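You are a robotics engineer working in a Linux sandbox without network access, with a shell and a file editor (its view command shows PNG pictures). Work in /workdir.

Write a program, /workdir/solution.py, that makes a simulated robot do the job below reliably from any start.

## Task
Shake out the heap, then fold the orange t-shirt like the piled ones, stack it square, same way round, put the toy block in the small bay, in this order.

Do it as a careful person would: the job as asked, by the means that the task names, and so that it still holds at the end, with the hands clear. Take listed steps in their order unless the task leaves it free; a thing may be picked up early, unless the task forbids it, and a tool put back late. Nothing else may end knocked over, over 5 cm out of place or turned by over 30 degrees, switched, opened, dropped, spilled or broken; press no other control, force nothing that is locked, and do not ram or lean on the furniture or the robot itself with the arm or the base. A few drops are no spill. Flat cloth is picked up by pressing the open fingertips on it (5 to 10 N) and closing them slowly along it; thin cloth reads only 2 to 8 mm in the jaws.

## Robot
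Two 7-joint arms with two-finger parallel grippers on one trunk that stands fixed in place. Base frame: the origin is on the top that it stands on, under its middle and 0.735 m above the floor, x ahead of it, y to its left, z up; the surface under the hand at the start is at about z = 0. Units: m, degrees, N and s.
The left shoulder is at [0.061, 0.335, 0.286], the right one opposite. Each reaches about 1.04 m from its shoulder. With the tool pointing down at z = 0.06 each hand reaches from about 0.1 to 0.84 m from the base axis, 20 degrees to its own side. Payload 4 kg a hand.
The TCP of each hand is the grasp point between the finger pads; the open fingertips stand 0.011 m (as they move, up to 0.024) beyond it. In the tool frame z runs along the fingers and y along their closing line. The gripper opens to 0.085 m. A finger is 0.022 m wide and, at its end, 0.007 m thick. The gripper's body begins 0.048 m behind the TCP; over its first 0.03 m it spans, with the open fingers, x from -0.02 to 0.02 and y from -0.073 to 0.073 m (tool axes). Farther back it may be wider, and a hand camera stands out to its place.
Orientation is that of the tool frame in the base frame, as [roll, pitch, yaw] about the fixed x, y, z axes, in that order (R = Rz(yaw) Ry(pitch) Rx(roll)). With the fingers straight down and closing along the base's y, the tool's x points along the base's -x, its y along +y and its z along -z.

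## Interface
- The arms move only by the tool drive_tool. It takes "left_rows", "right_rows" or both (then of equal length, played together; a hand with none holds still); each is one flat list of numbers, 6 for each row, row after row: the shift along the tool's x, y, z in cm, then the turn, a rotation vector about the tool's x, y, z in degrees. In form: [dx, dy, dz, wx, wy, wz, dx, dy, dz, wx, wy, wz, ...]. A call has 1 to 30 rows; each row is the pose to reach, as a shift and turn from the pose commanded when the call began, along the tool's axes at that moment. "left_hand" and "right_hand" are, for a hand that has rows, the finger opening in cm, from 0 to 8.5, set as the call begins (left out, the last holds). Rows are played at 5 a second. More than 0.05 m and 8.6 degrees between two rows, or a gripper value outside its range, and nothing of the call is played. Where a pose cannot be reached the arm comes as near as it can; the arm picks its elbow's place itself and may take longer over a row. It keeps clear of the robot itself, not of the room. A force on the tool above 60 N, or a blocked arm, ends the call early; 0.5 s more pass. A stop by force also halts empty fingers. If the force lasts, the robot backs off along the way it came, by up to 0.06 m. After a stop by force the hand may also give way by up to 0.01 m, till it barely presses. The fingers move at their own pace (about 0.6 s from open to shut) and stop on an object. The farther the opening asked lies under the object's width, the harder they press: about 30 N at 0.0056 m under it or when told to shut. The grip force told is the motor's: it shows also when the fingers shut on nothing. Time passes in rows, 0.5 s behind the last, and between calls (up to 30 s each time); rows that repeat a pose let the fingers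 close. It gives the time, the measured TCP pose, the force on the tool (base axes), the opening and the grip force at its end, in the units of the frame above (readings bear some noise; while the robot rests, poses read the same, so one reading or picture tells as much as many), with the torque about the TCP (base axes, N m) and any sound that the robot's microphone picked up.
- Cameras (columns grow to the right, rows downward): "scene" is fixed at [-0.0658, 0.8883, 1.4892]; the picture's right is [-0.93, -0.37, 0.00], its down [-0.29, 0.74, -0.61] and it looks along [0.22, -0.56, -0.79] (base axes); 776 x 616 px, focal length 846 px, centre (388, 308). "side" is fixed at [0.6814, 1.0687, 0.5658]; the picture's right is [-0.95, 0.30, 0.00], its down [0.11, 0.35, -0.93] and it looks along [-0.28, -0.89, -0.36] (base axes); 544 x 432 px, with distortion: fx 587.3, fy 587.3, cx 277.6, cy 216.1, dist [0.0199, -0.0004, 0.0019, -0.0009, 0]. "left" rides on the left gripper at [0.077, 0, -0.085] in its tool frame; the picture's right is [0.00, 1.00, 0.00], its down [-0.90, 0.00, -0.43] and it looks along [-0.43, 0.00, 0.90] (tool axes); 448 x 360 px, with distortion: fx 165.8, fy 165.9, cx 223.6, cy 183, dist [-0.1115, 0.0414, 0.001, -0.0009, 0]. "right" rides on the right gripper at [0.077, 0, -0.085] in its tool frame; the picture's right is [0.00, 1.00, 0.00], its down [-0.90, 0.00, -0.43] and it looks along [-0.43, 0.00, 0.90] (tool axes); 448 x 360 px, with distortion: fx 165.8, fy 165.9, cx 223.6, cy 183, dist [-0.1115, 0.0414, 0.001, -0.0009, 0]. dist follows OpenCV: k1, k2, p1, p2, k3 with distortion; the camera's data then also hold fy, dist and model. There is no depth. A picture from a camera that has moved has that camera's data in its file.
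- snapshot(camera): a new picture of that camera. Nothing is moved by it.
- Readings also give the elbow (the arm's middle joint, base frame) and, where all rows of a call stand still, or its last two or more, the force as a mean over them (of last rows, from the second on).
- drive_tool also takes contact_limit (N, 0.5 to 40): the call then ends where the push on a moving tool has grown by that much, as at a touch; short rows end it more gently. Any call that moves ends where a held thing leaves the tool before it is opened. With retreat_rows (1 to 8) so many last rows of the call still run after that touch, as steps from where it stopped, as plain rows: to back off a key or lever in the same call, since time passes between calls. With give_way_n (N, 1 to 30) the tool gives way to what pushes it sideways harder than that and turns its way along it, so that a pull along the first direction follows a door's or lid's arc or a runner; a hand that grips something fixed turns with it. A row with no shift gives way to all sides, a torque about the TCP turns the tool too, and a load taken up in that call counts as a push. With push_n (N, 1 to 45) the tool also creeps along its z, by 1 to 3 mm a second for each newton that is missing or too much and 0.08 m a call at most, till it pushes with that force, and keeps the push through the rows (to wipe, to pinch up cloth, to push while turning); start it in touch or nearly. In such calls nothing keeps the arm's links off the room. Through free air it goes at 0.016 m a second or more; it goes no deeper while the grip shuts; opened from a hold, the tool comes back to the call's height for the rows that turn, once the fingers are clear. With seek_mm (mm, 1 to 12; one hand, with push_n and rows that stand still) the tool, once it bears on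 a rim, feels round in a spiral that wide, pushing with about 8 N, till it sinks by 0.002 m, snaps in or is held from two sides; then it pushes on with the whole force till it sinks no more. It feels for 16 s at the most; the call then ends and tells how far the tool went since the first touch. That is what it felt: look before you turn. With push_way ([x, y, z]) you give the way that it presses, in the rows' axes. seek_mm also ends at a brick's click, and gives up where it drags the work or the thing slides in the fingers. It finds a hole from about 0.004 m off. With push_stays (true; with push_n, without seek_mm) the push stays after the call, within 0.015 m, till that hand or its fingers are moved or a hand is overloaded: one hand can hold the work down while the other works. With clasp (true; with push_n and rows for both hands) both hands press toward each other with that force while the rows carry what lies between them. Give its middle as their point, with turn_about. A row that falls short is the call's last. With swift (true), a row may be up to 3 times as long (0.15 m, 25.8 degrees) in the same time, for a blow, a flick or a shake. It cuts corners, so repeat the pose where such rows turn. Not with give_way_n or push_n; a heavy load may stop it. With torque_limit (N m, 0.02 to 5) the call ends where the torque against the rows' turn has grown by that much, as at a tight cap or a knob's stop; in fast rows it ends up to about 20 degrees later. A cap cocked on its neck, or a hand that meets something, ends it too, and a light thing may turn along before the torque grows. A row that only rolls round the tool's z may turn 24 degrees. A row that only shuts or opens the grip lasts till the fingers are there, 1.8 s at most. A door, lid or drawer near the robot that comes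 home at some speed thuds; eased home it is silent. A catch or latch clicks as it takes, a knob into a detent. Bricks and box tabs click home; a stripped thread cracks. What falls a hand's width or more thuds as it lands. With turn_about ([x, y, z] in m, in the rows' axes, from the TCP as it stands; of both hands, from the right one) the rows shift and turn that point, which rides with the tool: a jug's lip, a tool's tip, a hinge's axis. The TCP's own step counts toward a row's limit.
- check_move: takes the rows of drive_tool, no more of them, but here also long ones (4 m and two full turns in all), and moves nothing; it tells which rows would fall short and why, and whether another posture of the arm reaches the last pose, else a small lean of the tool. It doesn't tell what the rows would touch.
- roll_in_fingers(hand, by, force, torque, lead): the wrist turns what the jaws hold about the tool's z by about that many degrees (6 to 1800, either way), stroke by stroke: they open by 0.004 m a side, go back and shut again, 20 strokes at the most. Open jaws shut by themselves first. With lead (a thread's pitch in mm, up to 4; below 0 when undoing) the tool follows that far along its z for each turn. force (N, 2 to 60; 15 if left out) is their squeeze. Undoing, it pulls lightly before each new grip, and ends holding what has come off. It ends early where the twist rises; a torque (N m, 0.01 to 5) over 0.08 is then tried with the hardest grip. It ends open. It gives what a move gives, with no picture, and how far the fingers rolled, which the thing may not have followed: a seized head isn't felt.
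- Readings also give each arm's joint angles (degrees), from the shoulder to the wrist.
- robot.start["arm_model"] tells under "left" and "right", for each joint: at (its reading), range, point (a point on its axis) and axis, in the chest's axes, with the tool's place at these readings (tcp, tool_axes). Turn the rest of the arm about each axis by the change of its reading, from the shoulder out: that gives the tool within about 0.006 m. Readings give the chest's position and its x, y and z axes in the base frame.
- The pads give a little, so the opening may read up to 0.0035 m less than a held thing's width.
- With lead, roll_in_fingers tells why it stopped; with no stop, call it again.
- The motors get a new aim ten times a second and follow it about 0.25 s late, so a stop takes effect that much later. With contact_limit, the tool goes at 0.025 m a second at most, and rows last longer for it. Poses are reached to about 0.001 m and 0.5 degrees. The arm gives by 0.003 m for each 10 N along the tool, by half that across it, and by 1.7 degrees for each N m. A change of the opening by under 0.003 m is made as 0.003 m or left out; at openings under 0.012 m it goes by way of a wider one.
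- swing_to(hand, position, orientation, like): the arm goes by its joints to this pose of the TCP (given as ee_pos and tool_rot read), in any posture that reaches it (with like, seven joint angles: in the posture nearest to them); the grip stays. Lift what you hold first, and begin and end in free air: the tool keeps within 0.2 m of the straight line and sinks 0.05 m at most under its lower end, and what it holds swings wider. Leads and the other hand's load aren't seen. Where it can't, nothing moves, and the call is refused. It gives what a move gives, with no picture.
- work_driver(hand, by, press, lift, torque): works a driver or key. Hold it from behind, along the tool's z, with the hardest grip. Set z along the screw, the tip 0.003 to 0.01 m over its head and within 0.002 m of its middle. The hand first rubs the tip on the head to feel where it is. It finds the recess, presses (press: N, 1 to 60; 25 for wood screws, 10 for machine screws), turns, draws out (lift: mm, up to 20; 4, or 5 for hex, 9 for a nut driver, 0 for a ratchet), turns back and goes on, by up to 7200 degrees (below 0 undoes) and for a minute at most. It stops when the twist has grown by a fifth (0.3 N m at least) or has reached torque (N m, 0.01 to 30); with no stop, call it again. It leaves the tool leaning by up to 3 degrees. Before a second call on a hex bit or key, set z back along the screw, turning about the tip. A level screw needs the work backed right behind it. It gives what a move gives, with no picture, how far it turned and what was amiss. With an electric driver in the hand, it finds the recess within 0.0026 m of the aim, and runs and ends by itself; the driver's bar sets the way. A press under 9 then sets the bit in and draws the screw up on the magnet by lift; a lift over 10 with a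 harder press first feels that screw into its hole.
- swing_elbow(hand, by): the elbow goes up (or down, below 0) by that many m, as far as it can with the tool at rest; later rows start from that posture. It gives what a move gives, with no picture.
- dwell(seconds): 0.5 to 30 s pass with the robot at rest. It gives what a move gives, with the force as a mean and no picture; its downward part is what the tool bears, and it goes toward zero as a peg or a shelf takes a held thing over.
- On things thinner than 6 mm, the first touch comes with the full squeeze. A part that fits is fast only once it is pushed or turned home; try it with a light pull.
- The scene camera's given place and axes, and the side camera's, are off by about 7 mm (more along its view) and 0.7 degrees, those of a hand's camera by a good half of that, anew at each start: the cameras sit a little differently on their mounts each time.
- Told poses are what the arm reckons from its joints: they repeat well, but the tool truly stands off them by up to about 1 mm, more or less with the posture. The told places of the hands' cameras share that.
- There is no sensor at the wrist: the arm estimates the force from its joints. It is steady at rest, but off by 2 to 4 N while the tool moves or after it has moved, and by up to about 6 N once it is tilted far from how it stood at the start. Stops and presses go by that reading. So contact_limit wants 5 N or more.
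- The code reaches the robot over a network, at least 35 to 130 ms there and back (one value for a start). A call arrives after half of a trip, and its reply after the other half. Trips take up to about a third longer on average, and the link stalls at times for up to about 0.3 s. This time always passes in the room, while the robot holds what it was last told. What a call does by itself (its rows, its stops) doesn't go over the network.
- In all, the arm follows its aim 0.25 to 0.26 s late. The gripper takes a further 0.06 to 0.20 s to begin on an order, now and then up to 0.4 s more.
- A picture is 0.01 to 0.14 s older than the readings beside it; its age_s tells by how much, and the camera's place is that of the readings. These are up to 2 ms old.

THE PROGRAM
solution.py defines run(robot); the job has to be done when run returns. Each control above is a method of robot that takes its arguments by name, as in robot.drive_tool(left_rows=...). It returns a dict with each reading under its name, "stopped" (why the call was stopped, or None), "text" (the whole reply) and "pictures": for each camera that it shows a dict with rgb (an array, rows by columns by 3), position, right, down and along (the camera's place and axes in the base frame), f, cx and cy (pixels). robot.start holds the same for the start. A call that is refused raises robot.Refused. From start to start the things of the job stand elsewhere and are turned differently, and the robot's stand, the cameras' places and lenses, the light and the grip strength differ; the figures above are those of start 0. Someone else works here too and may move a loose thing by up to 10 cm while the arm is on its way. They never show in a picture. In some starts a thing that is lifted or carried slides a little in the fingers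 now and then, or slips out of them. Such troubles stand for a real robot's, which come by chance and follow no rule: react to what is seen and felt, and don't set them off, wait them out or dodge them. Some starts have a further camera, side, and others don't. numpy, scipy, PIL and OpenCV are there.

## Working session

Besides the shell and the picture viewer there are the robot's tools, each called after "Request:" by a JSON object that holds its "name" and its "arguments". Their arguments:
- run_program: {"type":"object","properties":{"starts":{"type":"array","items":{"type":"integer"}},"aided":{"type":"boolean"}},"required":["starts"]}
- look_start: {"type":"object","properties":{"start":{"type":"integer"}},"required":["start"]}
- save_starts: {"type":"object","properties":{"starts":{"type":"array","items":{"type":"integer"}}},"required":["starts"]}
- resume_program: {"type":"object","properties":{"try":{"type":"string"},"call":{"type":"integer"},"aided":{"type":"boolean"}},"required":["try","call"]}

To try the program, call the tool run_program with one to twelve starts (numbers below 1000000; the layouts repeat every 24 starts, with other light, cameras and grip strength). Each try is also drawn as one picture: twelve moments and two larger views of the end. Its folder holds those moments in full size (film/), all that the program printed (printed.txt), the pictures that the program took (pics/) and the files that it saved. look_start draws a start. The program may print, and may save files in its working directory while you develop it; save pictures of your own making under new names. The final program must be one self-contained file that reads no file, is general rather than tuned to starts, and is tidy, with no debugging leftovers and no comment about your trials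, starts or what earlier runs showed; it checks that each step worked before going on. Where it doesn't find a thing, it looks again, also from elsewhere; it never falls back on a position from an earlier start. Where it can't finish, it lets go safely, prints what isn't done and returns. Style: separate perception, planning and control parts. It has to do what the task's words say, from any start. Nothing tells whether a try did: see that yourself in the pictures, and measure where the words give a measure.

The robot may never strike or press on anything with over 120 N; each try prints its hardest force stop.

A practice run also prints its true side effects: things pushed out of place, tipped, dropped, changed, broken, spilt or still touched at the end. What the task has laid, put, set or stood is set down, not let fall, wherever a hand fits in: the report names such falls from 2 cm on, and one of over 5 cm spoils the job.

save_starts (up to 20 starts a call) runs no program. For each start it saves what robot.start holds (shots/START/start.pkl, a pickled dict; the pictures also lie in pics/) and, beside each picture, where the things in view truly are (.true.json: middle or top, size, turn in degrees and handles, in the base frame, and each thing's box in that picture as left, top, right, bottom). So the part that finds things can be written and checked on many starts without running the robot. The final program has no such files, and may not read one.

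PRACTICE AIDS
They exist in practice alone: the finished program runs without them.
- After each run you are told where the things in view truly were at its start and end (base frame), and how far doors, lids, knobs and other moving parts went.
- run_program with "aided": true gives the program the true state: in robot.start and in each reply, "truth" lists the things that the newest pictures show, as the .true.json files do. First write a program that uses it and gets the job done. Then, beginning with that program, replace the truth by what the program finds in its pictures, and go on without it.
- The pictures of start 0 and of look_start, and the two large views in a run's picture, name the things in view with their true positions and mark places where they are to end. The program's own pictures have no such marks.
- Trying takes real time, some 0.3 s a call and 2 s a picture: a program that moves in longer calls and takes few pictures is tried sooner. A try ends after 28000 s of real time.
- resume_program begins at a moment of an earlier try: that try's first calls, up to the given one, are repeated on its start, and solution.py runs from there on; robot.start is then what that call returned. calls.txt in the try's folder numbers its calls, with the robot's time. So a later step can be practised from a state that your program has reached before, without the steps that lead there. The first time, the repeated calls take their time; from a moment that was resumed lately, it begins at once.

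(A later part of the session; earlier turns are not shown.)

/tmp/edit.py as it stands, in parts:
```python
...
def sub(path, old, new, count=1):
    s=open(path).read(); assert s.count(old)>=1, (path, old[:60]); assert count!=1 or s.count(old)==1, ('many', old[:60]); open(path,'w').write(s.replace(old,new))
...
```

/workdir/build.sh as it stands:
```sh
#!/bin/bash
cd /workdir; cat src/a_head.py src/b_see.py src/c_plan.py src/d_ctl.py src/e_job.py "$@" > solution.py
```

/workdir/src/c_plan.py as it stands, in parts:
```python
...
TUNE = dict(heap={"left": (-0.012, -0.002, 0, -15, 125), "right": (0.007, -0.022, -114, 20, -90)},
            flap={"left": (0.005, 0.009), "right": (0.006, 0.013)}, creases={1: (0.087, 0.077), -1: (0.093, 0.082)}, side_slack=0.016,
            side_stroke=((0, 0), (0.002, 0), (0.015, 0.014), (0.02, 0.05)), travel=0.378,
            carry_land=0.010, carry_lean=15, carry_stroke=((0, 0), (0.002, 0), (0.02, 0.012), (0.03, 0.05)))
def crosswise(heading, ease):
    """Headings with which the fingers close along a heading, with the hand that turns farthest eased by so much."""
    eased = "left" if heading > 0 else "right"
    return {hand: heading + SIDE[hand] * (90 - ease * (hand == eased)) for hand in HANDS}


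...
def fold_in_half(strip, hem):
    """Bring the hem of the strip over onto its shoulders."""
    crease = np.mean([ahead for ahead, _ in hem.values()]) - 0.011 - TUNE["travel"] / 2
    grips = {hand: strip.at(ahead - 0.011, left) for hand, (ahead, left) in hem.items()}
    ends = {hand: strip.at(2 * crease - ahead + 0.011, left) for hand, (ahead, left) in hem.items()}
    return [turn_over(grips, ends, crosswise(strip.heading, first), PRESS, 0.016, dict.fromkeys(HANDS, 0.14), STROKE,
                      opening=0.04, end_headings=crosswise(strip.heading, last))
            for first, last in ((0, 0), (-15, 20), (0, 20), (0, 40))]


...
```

```bash
cd /workdir && python - <<'EOF'
exec(open('/tmp/edit.py').read())
C='src/c_plan.py'
sub(C,'''opening=0.04, end_headings=crosswise(strip.heading, last))
            for first, last in ((0, 0), (-15, 20), (0, 20), (0, 40))]''','''end_lean=10, opening=0.04, end_headings=crosswise(strip.heading, last))
            for first, last in ((0, 0), (0, 20), (20, 20), (20, 40))]''')
EOF
(timeout 570 python -m tools.place 0 1 2 3 4 5 6 7 8 9 10 11 > /tmp/p1.txt 2>&1 &) ; timeout 570 python -m tools.place 12 13 14 15 16 17 18 19 20 21 22 23 > /tmp/p2.txt 2>&1; sleep 15; cat /tmp/p1.txt /tmp/p2.txt
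```

```text
0 | [0.6  0.14] 30 [13  2  5  1  1  1] clear 51 20s
1 | [0.67 0.14] 12 [12  2  4  1  2  2] clear 47 21s
2 | [ 0.58 -0.1 ] -18 [10  3  6  1  2  3] clear 24 24s
3 | [0.62 0.06] -18 [ 7  8 10  1 13  1] clear 24 24s
4 | [0.6  0.24] 18 [ 8  7  6  1 51  4] clear 32 23s
5 | [0.62 0.22] 30 [18  2  5  1  2  2] clear 34 22s
6 | [ 0.62 -0.12] -18 [7 2 5 1 2 3] clear 55 19s
7 | [0.5  0.18] 42 [42  6 15  1 82  4] clear 0 24s
8 | [0.57 0.18] 36 [23  2  5  1  4  1] clear 40 22s
9 | [0.6  0.16] 18 [9 2 5 1 2 2] clear 33 21s
10 | [0.6  0.28] 18 [ 8  8 13  1 51  7] clear 4 21s
11 | [0.64 0.16] 18 [11  2  4  1  2  2] clear 52 21s
12 | [0.6  0.16] 18 [9 2 5 1 2 2] clear 32 21s
13 | [0.63 0.09] 24 [15  2  3  1  1  1] clear 55 22s
14 | [0.61 0.19] 24 [22  2  4  1  2  4] clear 11 23s
15 | [0.6  0.16] 18 [9 2 5 1 2 2] clear 33 22s
16 | [0.62 0.32] 18 [ 8 14 19  1 63  8] clear 24 23s
17 | [ 0.6  -0.17] -30 [23  2  5  1  1  2] clear 16 21s
18 | [0.64 0.04] -18 [11  6  7  1 10  1] clear 0 19s
19 | [0.57 0.16] 36 [23  2  5  1  1  1] clear 40 20s
20 | [0.6 0.1] 18 [8 3 5 1 2 2] clear 51 21s
21 | [ 0.61 -0.  ] -6 [2 3 7 1 2 2] clear 44 22s
22 | [0.63 0.09] 24 [15  2  3  1  1  1] clear 56 21s
23 | [0.62 0.36] 18 [ 14  15  34   1 124  15] clear 20 21s
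```

```bash
cd /workdir && cat > exp/vary31.py <<'EOF'

def VARY(k):
    TUNE['flap']['left'] = [(0.005, 0.009), (0.005, 0.007)][k % 2]
EOF
./build.sh exp/dbg.py exp/vary31.py && timeout 500 python -m tools.mock2 0 6 2>&1 | tail; grep "^= \|SETBACK\|CRASH" /tmp/mock_start0/log.txt | cut -c1-200
```

```text
The shirt is folded and stacked, and the block is in the small bay.
0 ['laid [0.602 0.145] 30.0 pile true [ 0.415 -0.418] 8.0 '] side:17 side:11 [] t=166 29s
The shirt is folded and stacked, and the block is in the small bay.
6 ['laid [ 0.64  -0.125] -18.0 pile true [ 0.427 -0.45 ] -1.0 '] side:14 side:17 s6:2 [] t=154 29s
= survey None cal [-3.298 -4.18  -0.996] [-4.2   -0.582 -2.271] wall [ 0.88  -0.207] -1.2 side -0.631 block [0.347 0.273] 16.7 0.036 x 0.031 pile [ 0.419 -0.419] 7.8 0.203 x 0.171 tray [ 0.388 -0.424]
= is_spread False [ 0.707 -0.007] 33.5 w 0.173 len 0.126 twist 10 False False [-0.054  0.118 -0.096 -0.12 ] cpu 0.4
= spread None cpu 0.3
= is_spread False [0.595 0.155] 29.9 w 0.317 len 0.275 twist -1 True False [-0.274  0.231 -0.268 -0.232] cpu 0.5
= spread None cpu 0.2
= is_spread True [0.561 0.139] 31.6 w 0.317 len 0.418 twist 1 True True [-0.324  0.245 -0.331 -0.233] cpu 0.4
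= is_narrow False [-0.317  0.245] [-0.322 -0.235] hem 0.157 -0.162 cpu 0.1
= fold_side None cpu 1.3
= is_narrow False [-0.317  0.096] [-0.322 -0.235] hem 0.083 -0.160 cpu 0.4
= fold_side None cpu 1.3
= is_narrow True [-0.32   0.099] [-0.317 -0.087] hem 0.089 -0.093 cpu 0.4
= is_halved False [0.379 0.031] 29.8 0.411 x 0.183 all [0.418 0.187] widths [0.185 0.184 0.184 0.185 0.183 0.184] cpu 0.1
= fold_in_half None cpu 0.2
= is_halved True [ 0.291 -0.021] 31.8 0.210 x 0.180 all [0.216 0.184] widths [0.177 0.179 0.18  0.181 0.182 0.181] cpu 0.4
= is_stacked False cpu 0.0
= is_halved True [ 0.291 -0.021] 31.8 0.210 x 0.180 all [0.216 0.184] widths [0.177 0.179 0.18  0.181 0.182 0.181] cpu 0.1
= stack None pile true [ 0.415 -0.418] 8.0 pile err [ 0.004 -0.002] -0.4 bay err [ 0.003 -0.001] cpu 0.5
= is_stacked True [ 0.434 -0.423] 6.4 0.211 x 0.181 all [0.213 0.183] widths [0.18  0.183 0.18  0.182 0.181 0.18 ] off [ 0.014 -0.005] -1.2 cpu 0.3
= is_tidy False cpu 0.0
= stays True [0.347 0.273] 16.7 0.036 x 0.031 -> [0.35  0.274] 17.5 0.041 x 0.041 true [0.347, 0.271, 0.02] -72.0
= stays True [0.35  0.274] 17.5 0.041 x 0.041 -> [0.347 0.267] 16.9 0.041 x 0.041 true [0.347, 0.271, 0.02] -72.0
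= put_block_away None [ 0.25  -0.443] -172.2 True cpu 0.7
= is_tidy True cpu 0.2
```

Request:
{"name": "run_program", "arguments": {"starts": [4898,4923,4950,4975,5002,5032,5057,5082,5107,5133,5159,5160], "aided": true}}

```text
start 4898: the program ran to its end; ended at 262 s after 133 calls; force stops 0; side effects: none; picture: runs/031_start4898/film.png
truly, at the start (base frame, m): orange t-shirt middle [0.666, 0.065, 0.032], its own corners (two of the hem, then the upper outer ends) [[0.588, 0.055, 0.001], [0.659, 0.068, 0.001], [0.722, -0.031, 0.001], [0.606, 0.137, 0.001]], the middle of its top edge [0.752, 0.048, 0.005], 21% lying open; toy block middle [0.301, 0.299, 0.02], turned -73.0 degrees; small bay top [0.204, -0.505, 0.005], turned -83.0 degrees; folded teal t-shirt middle [0.372, -0.479, 0.036], turned -81.0 degrees; folded blue t-shirt middle [0.386, -0.48, 0.015], turned -84.0 degrees; blue towel middle [0.677, -0.417, 0.01], its own corners [[0.546, -0.601, 0.001], [0.767, -0.64, 0.001], [0.752, -0.189, 0.001], [0.578, -0.227, 0.001]], 59% lying open; memory tray middle [0.342, -0.487, 0.009], turned -83.0 degrees
truly, at the end (base frame, m): orange t-shirt middle [0.354, -0.482, 0.064], its own corners (two of the hem, then the upper outer ends) [[0.456, -0.435, 0.054], [0.488, -0.514, 0.054], [0.35, -0.406, 0.061], [0.351, -0.529, 0.06]], the middle of its top edge [0.451, -0.47, 0.062], 23% lying open; toy block middle [0.208, -0.506, 0.025], turned 7.0 degrees; small bay top [0.204, -0.505, 0.005], turned -83.0 degrees; folded teal t-shirt middle [0.372, -0.479, 0.036], turned -81.0 degrees; memory tray middle [0.342, -0.487, 0.009], turned -83.0 degrees; folded blue t-shirt middle [0.386, -0.48, 0.015], turned -84.0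 degrees
The shirt is folded and stacked, and the block is in the small bay.

start 4923: the program ran to its end; ended at 241 s after 122 calls; force stops 0; side effects: none; picture: runs/031_start4923/film.png
truly, at the start (base frame, m): orange t-shirt middle [0.709, 0.169, 0.032], its own corners (two of the hem, then the upper outer ends) [[0.632, 0.151, 0.001], [0.702, 0.171, 0.001], [0.774, 0.08, 0.001], [0.643, 0.235, 0.001]], the middle of its top edge [0.796, 0.16, 0.005], 20% lying open; toy block middle [0.388, 0.463, 0.02], turned -97.0 degrees; small bay top [0.234, -0.313, 0.005], turned -68.0 degrees; folded teal t-shirt middle [0.39, -0.246, 0.036], turned -67.0 degrees; folded blue t-shirt middle [0.403, -0.25, 0.015], turned -69.0 degrees; memory tray middle [0.363, -0.261, 0.009], turned -68.0 degrees
truly, at the end (base frame, m): orange t-shirt middle [0.377, -0.253, 0.061], its own corners (two of the hem, then the upper outer ends) [[0.456, -0.158, 0.052], [0.514, -0.28, 0.056], [0.385, -0.197, 0.061], [0.392, -0.239, 0.068]], the middle of its top edge [0.463, -0.207, 0.054], 26% lying open; toy block middle [0.239, -0.316, 0.025], turned -157.0 degrees; small bay top [0.234, -0.313, 0.005], turned -68.0 degrees; folded teal t-shirt middle [0.39, -0.246, 0.036], turned -67.0 degrees; memory tray middle [0.363, -0.261, 0.009], turned -68.0 degrees; folded blue t-shirt middle [0.403, -0.25, 0.015], turned -69.0 degrees
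The shirt is folded and stacked, and the block is in the small bay.

start 4950: the program ran to its end; ended at 233 s after 119 calls; force stops 0; side effects: none; picture: runs/031_start4950/film.png
truly, at the start (base frame, m): orange t-shirt middle [0.631, -0.012, 0.032], its own corners (two of the hem, then the upper outer ends) [[0.552, -0.016, 0.001], [0.624, -0.008, 0.001], [0.681, -0.11, 0.001], [0.576, 0.065, 0.001]], the middle of its top edge [0.715, -0.034, 0.005], 20% lying open; toy block middle [0.385, 0.291, 0.02], turned -67.0 degrees; small bay top [0.257, -0.448, 0.005], turned -92.0 degrees; folded teal t-shirt middle [0.427, -0.45, 0.036], turned -91.0 degrees; folded blue t-shirt middle [0.437, -0.459, 0.015], turned -93.0 degrees; memory tray middle [0.396, -0.452, 0.009], turned -92.0 degrees; blue towel middle [0.727, -0.417, 0.01], its own corners [[0.596, -0.601, 0.001], [0.817, -0.64, 0.001], [0.802, -0.189, 0.001], [0.628, -0.227, 0.001]], 59% lying open; packet of price tags middle [0.871, -0.153, 0.025], turned -93.0 degrees
truly, at the end (base frame, m): orange t-shirt middle [0.407, -0.45, 0.061], its own corners (two of the hem, then the upper outer ends) [[0.522, -0.428, 0.057], [0.528, -0.499, 0.058], [0.422, -0.382, 0.056], [0.397, -0.504, 0.06]], the middle of its top edge [0.498, -0.439, 0.061], 24% lying open; toy block middle [0.259, -0.45, 0.025], turned -2.0 degrees; small bay top [0.257, -0.448, 0.005], turned -92.0 degrees; folded teal t-shirt middle [0.427, -0.45, 0.036], turned -91.0 degrees; memory tray middle [0.396, -0.452, 0.009], turned -92.0 degrees; folded blue t-shirt middle [0.437, -0.459, 0.015], turned -93.0 degrees
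The shirt is folded and stacked, and the block is in the small bay.

start 4975: the program ran to its end; ended at 285 s after 137 calls; force stops 0; side effects: none; picture: runs/031_start4975/film.png
truly, at the start (base frame, m): orange t-shirt middle [0.48, 0.159, 0.032], its own corners (two of the hem, then the upper outer ends) [[0.435, 0.093, 0.001], [0.473, 0.155, 0.001], [0.588, 0.137, 0.001], [0.386, 0.163, 0.001]], the middle of its top edge [0.55, 0.211, 0.005], 21% lying open; toy block middle [0.02, 0.149, 0.02], turned -25.0 degrees; small bay top [0.453, -0.422, 0.005], turned -41.0 degrees; packet of paper clips middle [0.532, 0.352, 0.021], turned -42.0 degrees; packet of rubber bands middle [0.615, 0.275, 0.03], turned -45.0 degrees; packet of labels middle [0.452, 0.426, 0.025], turned -48.0 degrees; packet of price tags middle [0.689, 0.189, 0.025], turned -48.0 degrees; folded teal t-shirt middle [0.563, -0.292, 0.036], turned -40.0 degrees; folded blue t-shirt middle [0.576, -0.285, 0.015], turned -43.0 degrees; memory tray middle [0.545, -0.318, 0.009], turned -41.0 degrees; packet of drawing pins middle [0.771, 0.113, 0.021], turned -42.0 degrees
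truly, at the end (base frame, m): orange t-shirt middle [0.542, -0.31, 0.062], its own corners (two of the hem, then the upper outer ends) [[0.59, -0.185, 0.052], [0.669, -0.244, 0.058], [0.48, -0.267, 0.062], [0.522, -0.292, 0.071]], the middle of its top edge [0.596, -0.233, 0.065], 24% lying open; toy block middle [0.458, -0.42, 0.025], turned -132.0 degrees; small bay top [0.453, -0.422, 0.005], turned -41.0 degrees; folded teal t-shirt middle [0.563, -0.292, 0.036], turned -40.0 degrees; memory tray middle [0.545, -0.318, 0.009], turned -41.0 degrees; folded blue t-shirt middle [0.576, -0.285, 0.015], turned -43.0 degrees
The shirt is folded and stacked, and the block is in the small bay.

start 5002: the program ran to its end; ended at 247 s after 127 calls; force stops 0; side effects: none; picture: runs/031_start5002/film.png
truly, at the start (base frame, m): orange t-shirt middle [0.681, 0.275, 0.032], its own corners (two of the hem, then the upper outer ends) [[0.603, 0.288, 0.001], [0.675, 0.28, 0.001], [0.708, 0.169, 0.001], [0.644, 0.362, 0.001]], the middle of its top edge [0.758, 0.235, 0.005], 21% lying open; toy block middle [0.363, 0.556, 0.02], turned -99.0 degrees; small bay top [0.21, -0.212, 0.005], turned -89.0 degrees; folded teal t-shirt middle [0.38, -0.205, 0.036], turned -87.0 degrees; folded blue t-shirt middle [0.391, -0.211, 0.015], turned -90.0 degrees; memory tray middle [0.349, -0.209, 0.009], turned -89.0 degrees
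truly, at the end (base frame, m): orange t-shirt middle [0.354, -0.212, 0.06], its own corners (two of the hem, then the upper outer ends) [[0.476, -0.161, 0.067], [0.485, -0.247, 0.056], [0.344, -0.137, 0.06], [0.355, -0.265, 0.06]], the middle of its top edge [0.445, -0.206, 0.058], 25% lying open; toy block middle [0.213, -0.217, 0.025], turned 92.0 degrees; small bay top [0.21, -0.212, 0.005], turned -89.0 degrees; folded teal t-shirt middle [0.38, -0.205, 0.036], turned -87.0 degrees; memory tray middle [0.349, -0.209, 0.009], turned -89.0 degrees; folded blue t-shirt middle [0.391, -0.211, 0.015], turned -90.0 degrees; brown shipping box back bottom flap middle [0.011, -0.191, -0.123], turned to 0.0 degrees (shut 90.0, open 0.0); brown shipping box front bottom flap middle [0.011, -0.021, -0.133], turned to 0.0 degrees (shut 90.0, open 0.0); brown shipping box left bottom flap middle [0.015, 0.014, -0.126], turned to 0.0 degrees (shut 90.0, open 0.0)
truly, parts that move: brown shipping box left bottom flap turns from 90 (shut) to 0 (open) degrees: 0 at the start, 0 to 0 on the way, 0 at the end; brown shipping box front bottom flap turns from 90 (shut) to 0 (open) degrees: 0 at the start, 0 to 0 on the way, 0 at the end; brown shipping box back bottom flap turns from 90 (shut) to 0 (open) degrees: 0 at the start, 0 to 0 on the way, 0 at the end
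The shirt is folded and stacked, and the block is in the small bay.

start 5032: the program ran to its end; ended at 246 s after 125 calls; force stops 0; side effects: none; picture: runs/031_start5032/film.png
truly, at the start (base frame, m): orange t-shirt middle [0.645, 0.215, 0.032], its own corners (two of the hem, then the upper outer ends) [[0.565, 0.215, 0.001], [0.638, 0.219, 0.001], [0.688, 0.114, 0.001], [0.594, 0.295, 0.001]], the middle of its top edge [0.727, 0.188, 0.005], 20% lying open; toy block middle [0.373, 0.562, 0.02], turned -97.0 degrees; small bay top [0.223, -0.242, 0.005], turned -73.0 degrees; folded teal t-shirt middle [0.384, -0.187, 0.036], turned -71.0 degrees; folded blue t-shirt middle [0.397, -0.188, 0.015], turned -74.0 degrees; memory tray middle [0.355, -0.2, 0.009], turned -73.0 degrees
truly, at the end (base frame, m): orange t-shirt middle [0.361, -0.19, 0.059], its own corners (two of the hem, then the upper outer ends) [[0.45, -0.098, 0.054], [0.485, -0.2, 0.057], [0.341, -0.126, 0.056], [0.405, -0.243, 0.062]], the middle of its top edge [0.458, -0.146, 0.054], 26% lying open; toy block middle [0.225, -0.244, 0.025], turned -163.0 degrees; small bay top [0.223, -0.242, 0.005], turned -73.0 degrees; folded teal t-shirt middle [0.384, -0.187, 0.036], turned -71.0 degrees; memory tray middle [0.355, -0.2, 0.009], turned -73.0 degrees; folded blue t-shirt middle [0.397, -0.188, 0.015], turned -74.0 degrees; brown shipping box back bottom flap middle [0.011, -0.191, -0.123], turned to 0.0 degrees (shut 90.0, open 0.0); brown shipping box front bottom flap middle [0.011, -0.021, -0.133], turned to 0.0 degrees (shut 90.0, open 0.0); brown shipping box left bottom flap middle [0.015, 0.014, -0.126], turned to 0.0 degrees (shut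 90.0, open 0.0)
truly, parts that move: brown shipping box left bottom flap turns from 90 (shut) to 0 (open) degrees: 0 at the start, 0 to 0 on the way, 0 at the end; brown shipping box front bottom flap turns from 90 (shut) to 0 (open) degrees: 0 at the start, 0 to 0 on the way, 0 at the end; brown shipping box back bottom flap turns from 90 (shut) to 0 (open) degrees: 0 at the start, 0 to 0 on the way, 0 at the end
The shirt is folded and stacked, and the block is in the small bay.

start 5057: the program ran to its end; ended at 256 s after 125 calls; force stops 0; side effects: none; picture: runs/031_start5057/film.png
truly, at the start (base frame, m): orange t-shirt middle [0.63, 0.015, 0.032], its own corners (two of the hem, then the upper outer ends) [[0.556, -0.015, 0.001], [0.622, 0.016, 0.001], [0.709, -0.062, 0.001], [0.553, 0.07, 0.001]], the middle of its top edge [0.716, 0.021, 0.005], 21% lying open; toy block middle [0.336, 0.238, 0.02], turned -86.0 degrees; small bay top [0.175, -0.555, 0.005], turned -93.0 degrees; folded teal t-shirt middle [0.345, -0.562, 0.036], turned -92.0 degrees; blue towel middle [0.677, -0.467, 0.01], its own corners [[0.546, -0.651, 0.001], [0.767, -0.69, 0.001], [0.752, -0.239, 0.001], [0.578, -0.277, 0.001]], 59% lying open
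truly, at the end (base frame, m): orange t-shirt middle [0.331, -0.562, 0.062], its own corners (two of the hem, then the upper outer ends) [[0.434, -0.552, 0.059], [0.443, -0.606, 0.057], [0.375, -0.506, 0.059], [0.346, -0.625, 0.07]], the middle of its top edge [0.436, -0.564, 0.061], 24% lying open; toy block middle [0.18, -0.556, 0.025], turned 176.0 degrees; small bay top [0.175, -0.555, 0.005], turned -93.0 degrees; folded teal t-shirt middle [0.345, -0.562, 0.036], turned -92.0 degrees; memory tray middle [0.314, -0.564, 0.009], turned -93.0 degrees; folded blue t-shirt middle [0.355, -0.573, 0.015], turned -95.0 degrees
The shirt is folded and stacked, and the block is in the small bay.

start 5082: the program ran to its end; ended at 246 s after 124 calls; force stops 0; side effects: none; picture: runs/031_start5082/film.png
truly, at the start (base frame, m): orange t-shirt middle [0.71, 0.113, 0.032], its own corners (two of the hem, then the upper outer ends) [[0.632, 0.125, 0.001], [0.704, 0.117, 0.001], [0.737, 0.005, 0.001], [0.673, 0.199, 0.001]], the middle of its top edge [0.787, 0.072, 0.005], 20% lying open; toy block middle [0.35, 0.317, 0.02], turned -79.0 degrees; small bay top [0.279, -0.304, 0.005], turned -102.0 degrees; folded teal t-shirt middle [0.446, -0.336, 0.036], turned -101.0 degrees; folded blue t-shirt middle [0.454, -0.35, 0.015], turned -104.0 degrees; memory tray middle [0.415, -0.333, 0.009], turned -102.0 degrees
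truly, at the end (base frame, m): orange t-shirt middle [0.43, -0.331, 0.06], its own corners (two of the hem, then the upper outer ends) [[0.542, -0.317, 0.059], [0.53, -0.385, 0.054], [0.455, -0.253, 0.059], [0.435, -0.371, 0.059]], the middle of its top edge [0.534, -0.359, 0.055], 24% lying open; toy block middle [0.283, -0.304, 0.025], turned 168.0 degrees; small bay top [0.279, -0.304, 0.005], turned -102.0 degrees; folded teal t-shirt middle [0.446, -0.336, 0.036], turned -101.0 degrees; memory tray middle [0.415, -0.333, 0.009], turned -102.0 degrees; folded blue t-shirt middle [0.454, -0.35, 0.015], turned -104.0 degrees
The shirt is folded and stacked, and the block is in the small bay.

start 5107: the program ran to its end; ended at 265 s after 130 calls; force stops 0; side effects: none; picture: runs/031_start5107/film.png
truly, at the start (base frame, m): orange t-shirt middle [0.62, 0.02, 0.032], its own corners (two of the hem, then the upper outer ends) [[0.541, 0.017, 0.001], [0.613, 0.024, 0.001], [0.668, -0.079, 0.001], [0.566, 0.098, 0.001]], the middle of its top edge [0.704, -0.004, 0.005], 21% lying open; toy block middle [0.312, 0.286, 0.02], turned -95.0 degrees; small bay top [0.191, -0.437, 0.005], turned -85.0 degrees; folded teal t-shirt middle [0.36, -0.419, 0.036], turned -84.0 degrees; folded blue t-shirt middle [0.374, -0.422, 0.015], turned -86.0 degrees; memory tray middle [0.329, -0.425, 0.009], turned -85.0 degrees
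truly, at the end (base frame, m): orange t-shirt middle [0.344, -0.421, 0.061], its own corners (two of the hem, then the upper outer ends) [[0.445, -0.333, 0.055], [0.471, -0.489, 0.064], [0.364, -0.358, 0.062], [0.343, -0.489, 0.074]], the middle of its top edge [0.434, -0.411, 0.058], 26% lying open; toy block middle [0.192, -0.441, 0.025], turned 96.0 degrees; small bay top [0.191, -0.437, 0.005], turned -85.0 degrees; folded teal t-shirt middle [0.36, -0.419, 0.036], turned -84.0 degrees; memory tray middle [0.329, -0.425, 0.009], turned -85.0 degrees; folded blue t-shirt middle [0.374, -0.422, 0.015], turned -86.0 degrees
The shirt is folded and stacked, and the block is in the small bay.

start 5133: the program ran to its end; ended at 251 s after 127 calls; force stops 0; side effects: none; picture: runs/031_start5133/film.png
truly, at the start (base frame, m): orange t-shirt middle [0.637, 0.138, 0.032], its own corners (two of the hem, then the upper outer ends) [[0.559, 0.124, 0.001], [0.63, 0.14, 0.001], [0.698, 0.046, 0.001], [0.573, 0.207, 0.001]], the middle of its top edge [0.723, 0.125, 0.005], 21% lying open; toy block middle [0.359, 0.4, 0.02], turned -104.0 degrees; small bay top [0.217, -0.449, 0.005], turned -69.0 degrees; folded teal t-shirt middle [0.375, -0.385, 0.036], turned -68.0 degrees; folded blue t-shirt middle [0.388, -0.388, 0.015], turned -71.0 degrees; memory tray middle [0.347, -0.399, 0.009], turned -69.0 degrees
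truly, at the end (base frame, m): orange t-shirt middle [0.356, -0.395, 0.061], its own corners (two of the hem, then the upper outer ends) [[0.439, -0.308, 0.056], [0.497, -0.387, 0.054], [0.308, -0.317, 0.062], [0.387, -0.445, 0.06]], the middle of its top edge [0.444, -0.353, 0.053], 25% lying open; toy block middle [0.221, -0.449, 0.025], turned 20.0 degrees; small bay top [0.217, -0.449, 0.005], turned -69.0 degrees; folded teal t-shirt middle [0.375, -0.385, 0.036], turned -68.0 degrees; memory tray middle [0.347, -0.399, 0.009], turned -69.0 degrees; folded blue t-shirt middle [0.388, -0.388, 0.015], turned -71.0 degrees
truly, parts that move: brown shipping box front bottom flap turns from 90 (shut) to 0 (open) degrees: 0 at the start, 0 to 0 on the way, 0 at the end
The shirt is folded and stacked, and the block is in the small bay.

start 5159: the program ran to its end; ended at 297 s after 151 calls; force stops 0; side effects: none; picture: runs/031_start5159/film.png
truly, at the start (base frame, m): orange t-shirt middle [0.597, 0.271, 0.032], its own corners (two of the hem, then the upper outer ends) [[0.518, 0.274, 0.001], [0.59, 0.275, 0.001], [0.637, 0.168, 0.001], [0.549, 0.353, 0.001]], the middle of its top edge [0.678, 0.241, 0.005], 21% lying open; toy block middle [0.302, 0.579, 0.02], turned -81.0 degrees; small bay top [0.173, -0.102, 0.005], turned -98.0 degrees; folded teal t-shirt middle [0.342, -0.122, 0.036], turned -97.0 degrees; folded blue t-shirt middle [0.351, -0.137, 0.015], turned -99.0 degrees; memory tray middle [0.311, -0.121, 0.009], turned -98.0 degrees; blue towel middle [0.677, -0.117, 0.01], its own corners [[0.546, -0.301, 0.001], [0.767, -0.34, 0.001], [0.752, 0.111, 0.001], [0.578, 0.073, 0.001]], 59% lying open
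truly, at the end (base frame, m): orange t-shirt middle [0.307, -0.126, 0.061], its own corners (two of the hem, then the upper outer ends) [[0.433, -0.095, 0.056], [0.433, -0.169, 0.059], [0.306, -0.032, 0.053], [0.302, -0.157, 0.064]], the middle of its top edge [0.404, -0.161, 0.064], 24% lying open; toy block middle [0.17, -0.107, 0.025], turned 173.0 degrees; small bay top [0.173, -0.102, 0.005], turned -98.0 degrees; folded teal t-shirt middle [0.342, -0.122, 0.036], turned -97.0 degrees; memory tray middle [0.311, -0.121, 0.009], turned -98.0 degrees; folded blue t-shirt middle [0.351, -0.137, 0.015], turned -99.0 degrees
The shirt is folded and stacked, and the block is in the small bay.

start 5160: the program ran to its end; ended at 248 s after 131 calls; force stops 0; side effects: none; picture: runs/031_start5160/film.png
truly, at the start (base frame, m): orange t-shirt middle [0.646, -0.04, 0.032], its own corners (two of the hem, then the upper outer ends) [[0.567, -0.034, 0.001], [0.64, -0.036, 0.001], [0.682, -0.145, 0.001], [0.602, 0.043, 0.001]], the middle of its top edge [0.726, -0.074, 0.005], 21% lying open; toy block middle [0.347, 0.271, 0.02], turned -72.0 degrees; small bay top [0.247, -0.442, 0.005], turned -83.0 degrees; folded teal t-shirt middle [0.415, -0.418, 0.036], turned -82.0 degrees; folded blue t-shirt middle [0.429, -0.42, 0.015], turned -85.0 degrees; memory tray middle [0.385, -0.425, 0.009], turned -83.0 degrees
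truly, at the end (base frame, m): orange t-shirt middle [0.395, -0.425, 0.062], its own corners (two of the hem, then the upper outer ends) [[0.509, -0.38, 0.058], [0.527, -0.469, 0.06], [0.414, -0.361, 0.061], [0.401, -0.495, 0.066]], the middle of its top edge [0.483, -0.406, 0.064], 24% lying open; toy block middle [0.251, -0.445, 0.025], turned 97.0 degrees; small bay top [0.247, -0.442, 0.005], turned -83.0 degrees; folded teal t-shirt middle [0.415, -0.418, 0.036], turned -82.0 degrees; memory tray middle [0.385, -0.425, 0.009], turned -83.0 degrees; folded blue t-shirt middle [0.429, -0.42, 0.015], turned -85.0 degrees
The shirt is folded and stacked, and the block is in the small bay.
```

```bash
cd /workdir; grep -n "SETBACK\|CRASH\|leant" runs/031_start*/log.txt; python -m tools.overlay 031;  python -m tools.hem 031; python -m tools.lateral 031; python -m tools.pinches 031; python -m tools.strips 031; cp out/a.png out/b.png; python -m tools.fin 031
```

```text
031 4898/ 2  205  159  226  166  197  155   13   12    3    4   18   14    8    6   -4   -1   78   -1
031 4923/ 3  206  178  216  195  198  177    6   10    4    9   10    8    8   11   -5    3   81    2
031 4950/ 6  208  166  215  173  198  160    4    7    2    5   10   10    7    8   -6    0   85    0
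031 4975/ 7  213  161  223  178  205  157    9   10    1    7   13   12    6    9   -8    2   79    4
031 5002/10  215  162  220  181  205  159    5    7    1   12   10    9    5   12   -8   -9   79    1
031 5032/16  211  172  221  181  201  166    6    6    2    6   11    9    7    9  -11    8   83    1
031 5057/17  207  163  219  171  199  157   11    6    1    3   14    8    5    7   -3   -3   82   -1
031 5082/18  208  163  223  174  202  158   13    5    2    6   15    8    6    9   -2    2   80    0
031 5107/19  194  181  216  197  194  179   17    7    4   10   14    8    8   11   -5    2   78    1
031 5133/21  210  168  223  189  202  169   12    9    2   12   14    9    7   12   -7   -2   77    6
031 5159/23  215  157  224  171  206  152    6   13    3    5   12   15    7    7  -19    0   79   -0
031 5160/ 0  213  163  229  168  204  157    9    7    3    3   15   10    8    6   -5   -6   79   -2
             fit  fit  min  min  pct  pct outF outL outB outR pF   pL   pB   pR  offA offL fill turn
mean        209  166  221  179  201  162    9    8    2    7   13   10    7    9   -7   -0   80    1
sd            5    7    4   10    4    8    4    2    1    3    2    2    1    2    4    4    2    2
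4898  384  410  383  383   69   92   -8 |  205  211   -7  -14  116  145   48 |  205  224  205  221  107   84  193
4923  394  416  403  401   82   84   -4 |  205  213   -9  -11  113  121   36 |  208  216  212  208  131  118  196
4950  388  412  391  384   76  102    0 |  207  210   -5   -6  123  154   54 |  209  217  208  212  109   81  184
4975  391  406  395  388   78   75   -3 |  213  223  -16   -3  137  140   63 |  214  224  222  221   91   96  187
5002  387  406  390  391   89   87   -6 |  210  213   -9   -9  133  142   53 |  215  222  215  219   85   88  182
5032  405  415  381  412  106   92   -9 |  206  217    9  -11  119  122   22 |  211  221  216  208  105  117  204
5057  403  420  401  396   85  100   -4 |  205  208  -10   -9  109  137   29 |  208  220  200  212  140  115  203
5082  401  419  402  396   82   93   -7 |  203  208  -12   -5  110  122   25 |  208  224  204  204  106  108  203
5107  387  410  384  389   76   99   -3 |  207  217   -5  -13  122  154   51 |  196  217  211  211  127   85  187
5133  393  411  397  401   85   90   -6 |  211  218   -6  -14  137  134   44 |  210  225  211  224   92  100  194
5159  400  422  398  411   97  100    1 |  210  219   -8   -9  146  149   52 |  216  227  218  226   85   95  196
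5160  390  407  395  390   75   96   -6 |  210  216   -7   -3  123  151   51 |  214  227  214  219  123   91  185
mean  394  413  393  395   83   92   -4 |  208  214   -7   -9  124  139   44 |  210  222  211  215  109   98  193
sd      7    5    7    9   10    7    3 |    3    4    6    4   11   12   12 |    5    4    6    7   18   13    8
4898  157   23  -29   73  -40   -5 |  163   26  -27   71  -41   -9 |  160   28  -55   78  -43   -5
4923  167   28  -37   55   14    4 |  168   31  -41   49   11    5 |  178   48  -87   46    5    1
4950  169   27  -27   74  -42    3 |  164   24  -27   70  -42   -1 |  167   21  -50   70  -51   11
4975  154   28  -52   81   30    1 |  159   34  -24   78   31    9 |  162   40  -58   81   33    7
5002  155   28  -31   61  -53   -4 |  166   21  -28   67  -54    0 |  164   45  -41   78  -51    2
5032  151    4  -36   58  -63   -2 |  161   11  -31   74  -61    3 |  173   49  -58   67  -66    2
5057  166   35  -21   69  -71   -0 |  166   34  -19   66  -73   -7 |  164   18  -36   61  -59    6
5082  160   31  -11   80  -30   -6 |  162   37  -14   75  -36  -10 |  163   34  -36   81  -39   -9
5107  164   39  -21   66  -59    4 |  176   42  -34   58  -67   -7 |  181   69  -89   58  -68   -6
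5133  150   16  -28   83  -64  -11 |  156   25  -19   88  -61    1 |  169   37  -60   93  -58   -4
5159  141   38  -16   87  -45  -32 |  148   42  -15   93  -38  -27 |  158   41  -33   89  -35  -28
5160  157   33  -27   72  -60    9 |  165   38  -24   67  -69   -0 |  164   30  -61   62  -68    8
mean  158   28  -28   72  -40   -3 |  163   30  -25   71  -42   -4 |  167   38  -55   72  -42   -1
sd      8    9   10   10   30   10 |    7    9    7   11   31    9 |    7   13   18   13   30   10
031 4898 2 len 0.280 L 1.9 R 3.6 | True len 0.396 twist 1
031 4923 3 len 0.272 L 2.4 R 3.2 | True len 0.400 twist -0
031 4950 6 len 0.280 L 2.4 R 3.9 | True len 0.394 twist 0
031 4975 7 len 0.264 L 2.2 R 1.9 | True len 0.395 twist 0
031 5002 10 len 0.279 L 2.4 R 2.8 | True len 0.397 twist -1
031 5032 16 len 0.280 L 3.2 R 3.2 | True len 0.414 twist -1
031 5057 17 len 0.277 L 2.4 R 2.7 | True len 0.405 twist -0
031 5082 18 len 0.277 L 2.0 R 2.9 | True len 0.407 twist -1
031 5107 19 len 0.279 L 2.5 R 3.1 | True len 0.395 twist 1
031 5133 21 len 0.281 L 2.0 R 3.6 | True len 0.402 twist -0
031 5159 23 len 0.279 L 3.2 R 3.6 | False len 0.338 twist -9
031 5160 0 len 0.275 L 2.0 R 2.5 | True len 0.397 twist 2
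4898 T 205x160 all [224 174] w [167 158 162 161 162 162] off [-8 -1] 2.1 | box 77,83 -101,79 -105,-77 101,-73 neck [79 -3] top 92 open 0.23
4923 T 208x178 all [216 198] w [163 159 172 190 193 196] off [-6  2] 3.0 | box 79,106 -101,77 -105,-81 93,-88 neck [82  7] top 84 open 0.26
4950 T 209x167 all [217 179] w [164 162 166 168 170 164] off [-6 -1] 0.9 | box 87,79 -104,82 -107,-75 93,-88 neck [71 12] top 87 open 0.24
4975 T 214x162 all [224 179] w [160 154 162 162 171 179] off [-8  2] 3.9 | box 75,97 -109,68 -106,-84 95,-80 neck [66 13] top 92 open 0.24
5002 T 215x164 all [222 181] w [161 158 161 165 173 181] off [-4 -4] 0.4 | box 84,85 -109,73 -110,-84 86,-99 neck [65 -4] top 88 open 0.25
5032 T 211x173 all [221 186] w [164 166 171 178 182 177] off [-10   7] 3.9 | box 84,95 -116,80 -106,-84 80,-76 neck [83 15] top 82 open 0.26
5057 T 208x164 all [220 174] w [166 158 160 166 170 162] off [-5 -2] -0.6 | box -99,83 -108,-73 88,-87 83,77 neck [91  1] top 87 open 0.24
5082 T 208x163 all [224 174] w [168 160 165 166 165 173] off [-5  2] 0.2 | box -108,77 -105,-83 81,-89 83,91 neck [91 -6] top 84 open 0.24
5107 T 196x181 all [217 200] w [170 169 177 191 193 195] off [-11   2] 1.9 | box 90,98 -104,83 -104,-79 96,-90 neck [74  0] top 85 open 0.26
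5133 T 210x169 all [225 191] w [158 151 176 170 185 189] off [-8 -1] 5.5 | box 72,99 -112,65 -101,-85 100,-87 neck [76  4] top 84 open 0.25
5159 T 216x158 all [227 174] w [149 157 167 156 159 157] off [-15  -1] 0.5 | box -114,62 -118,-79 89,-78 73,77 neck [ 66 -31] top 86 open 0.24
5160 T 214x164 all [227 173] w [163 154 164 168 166 156] off [-3 -3] -1.4 | box 89,64 -109,71 -111,-74 96,-86 neck [69  2] top 88 open 0.24
```

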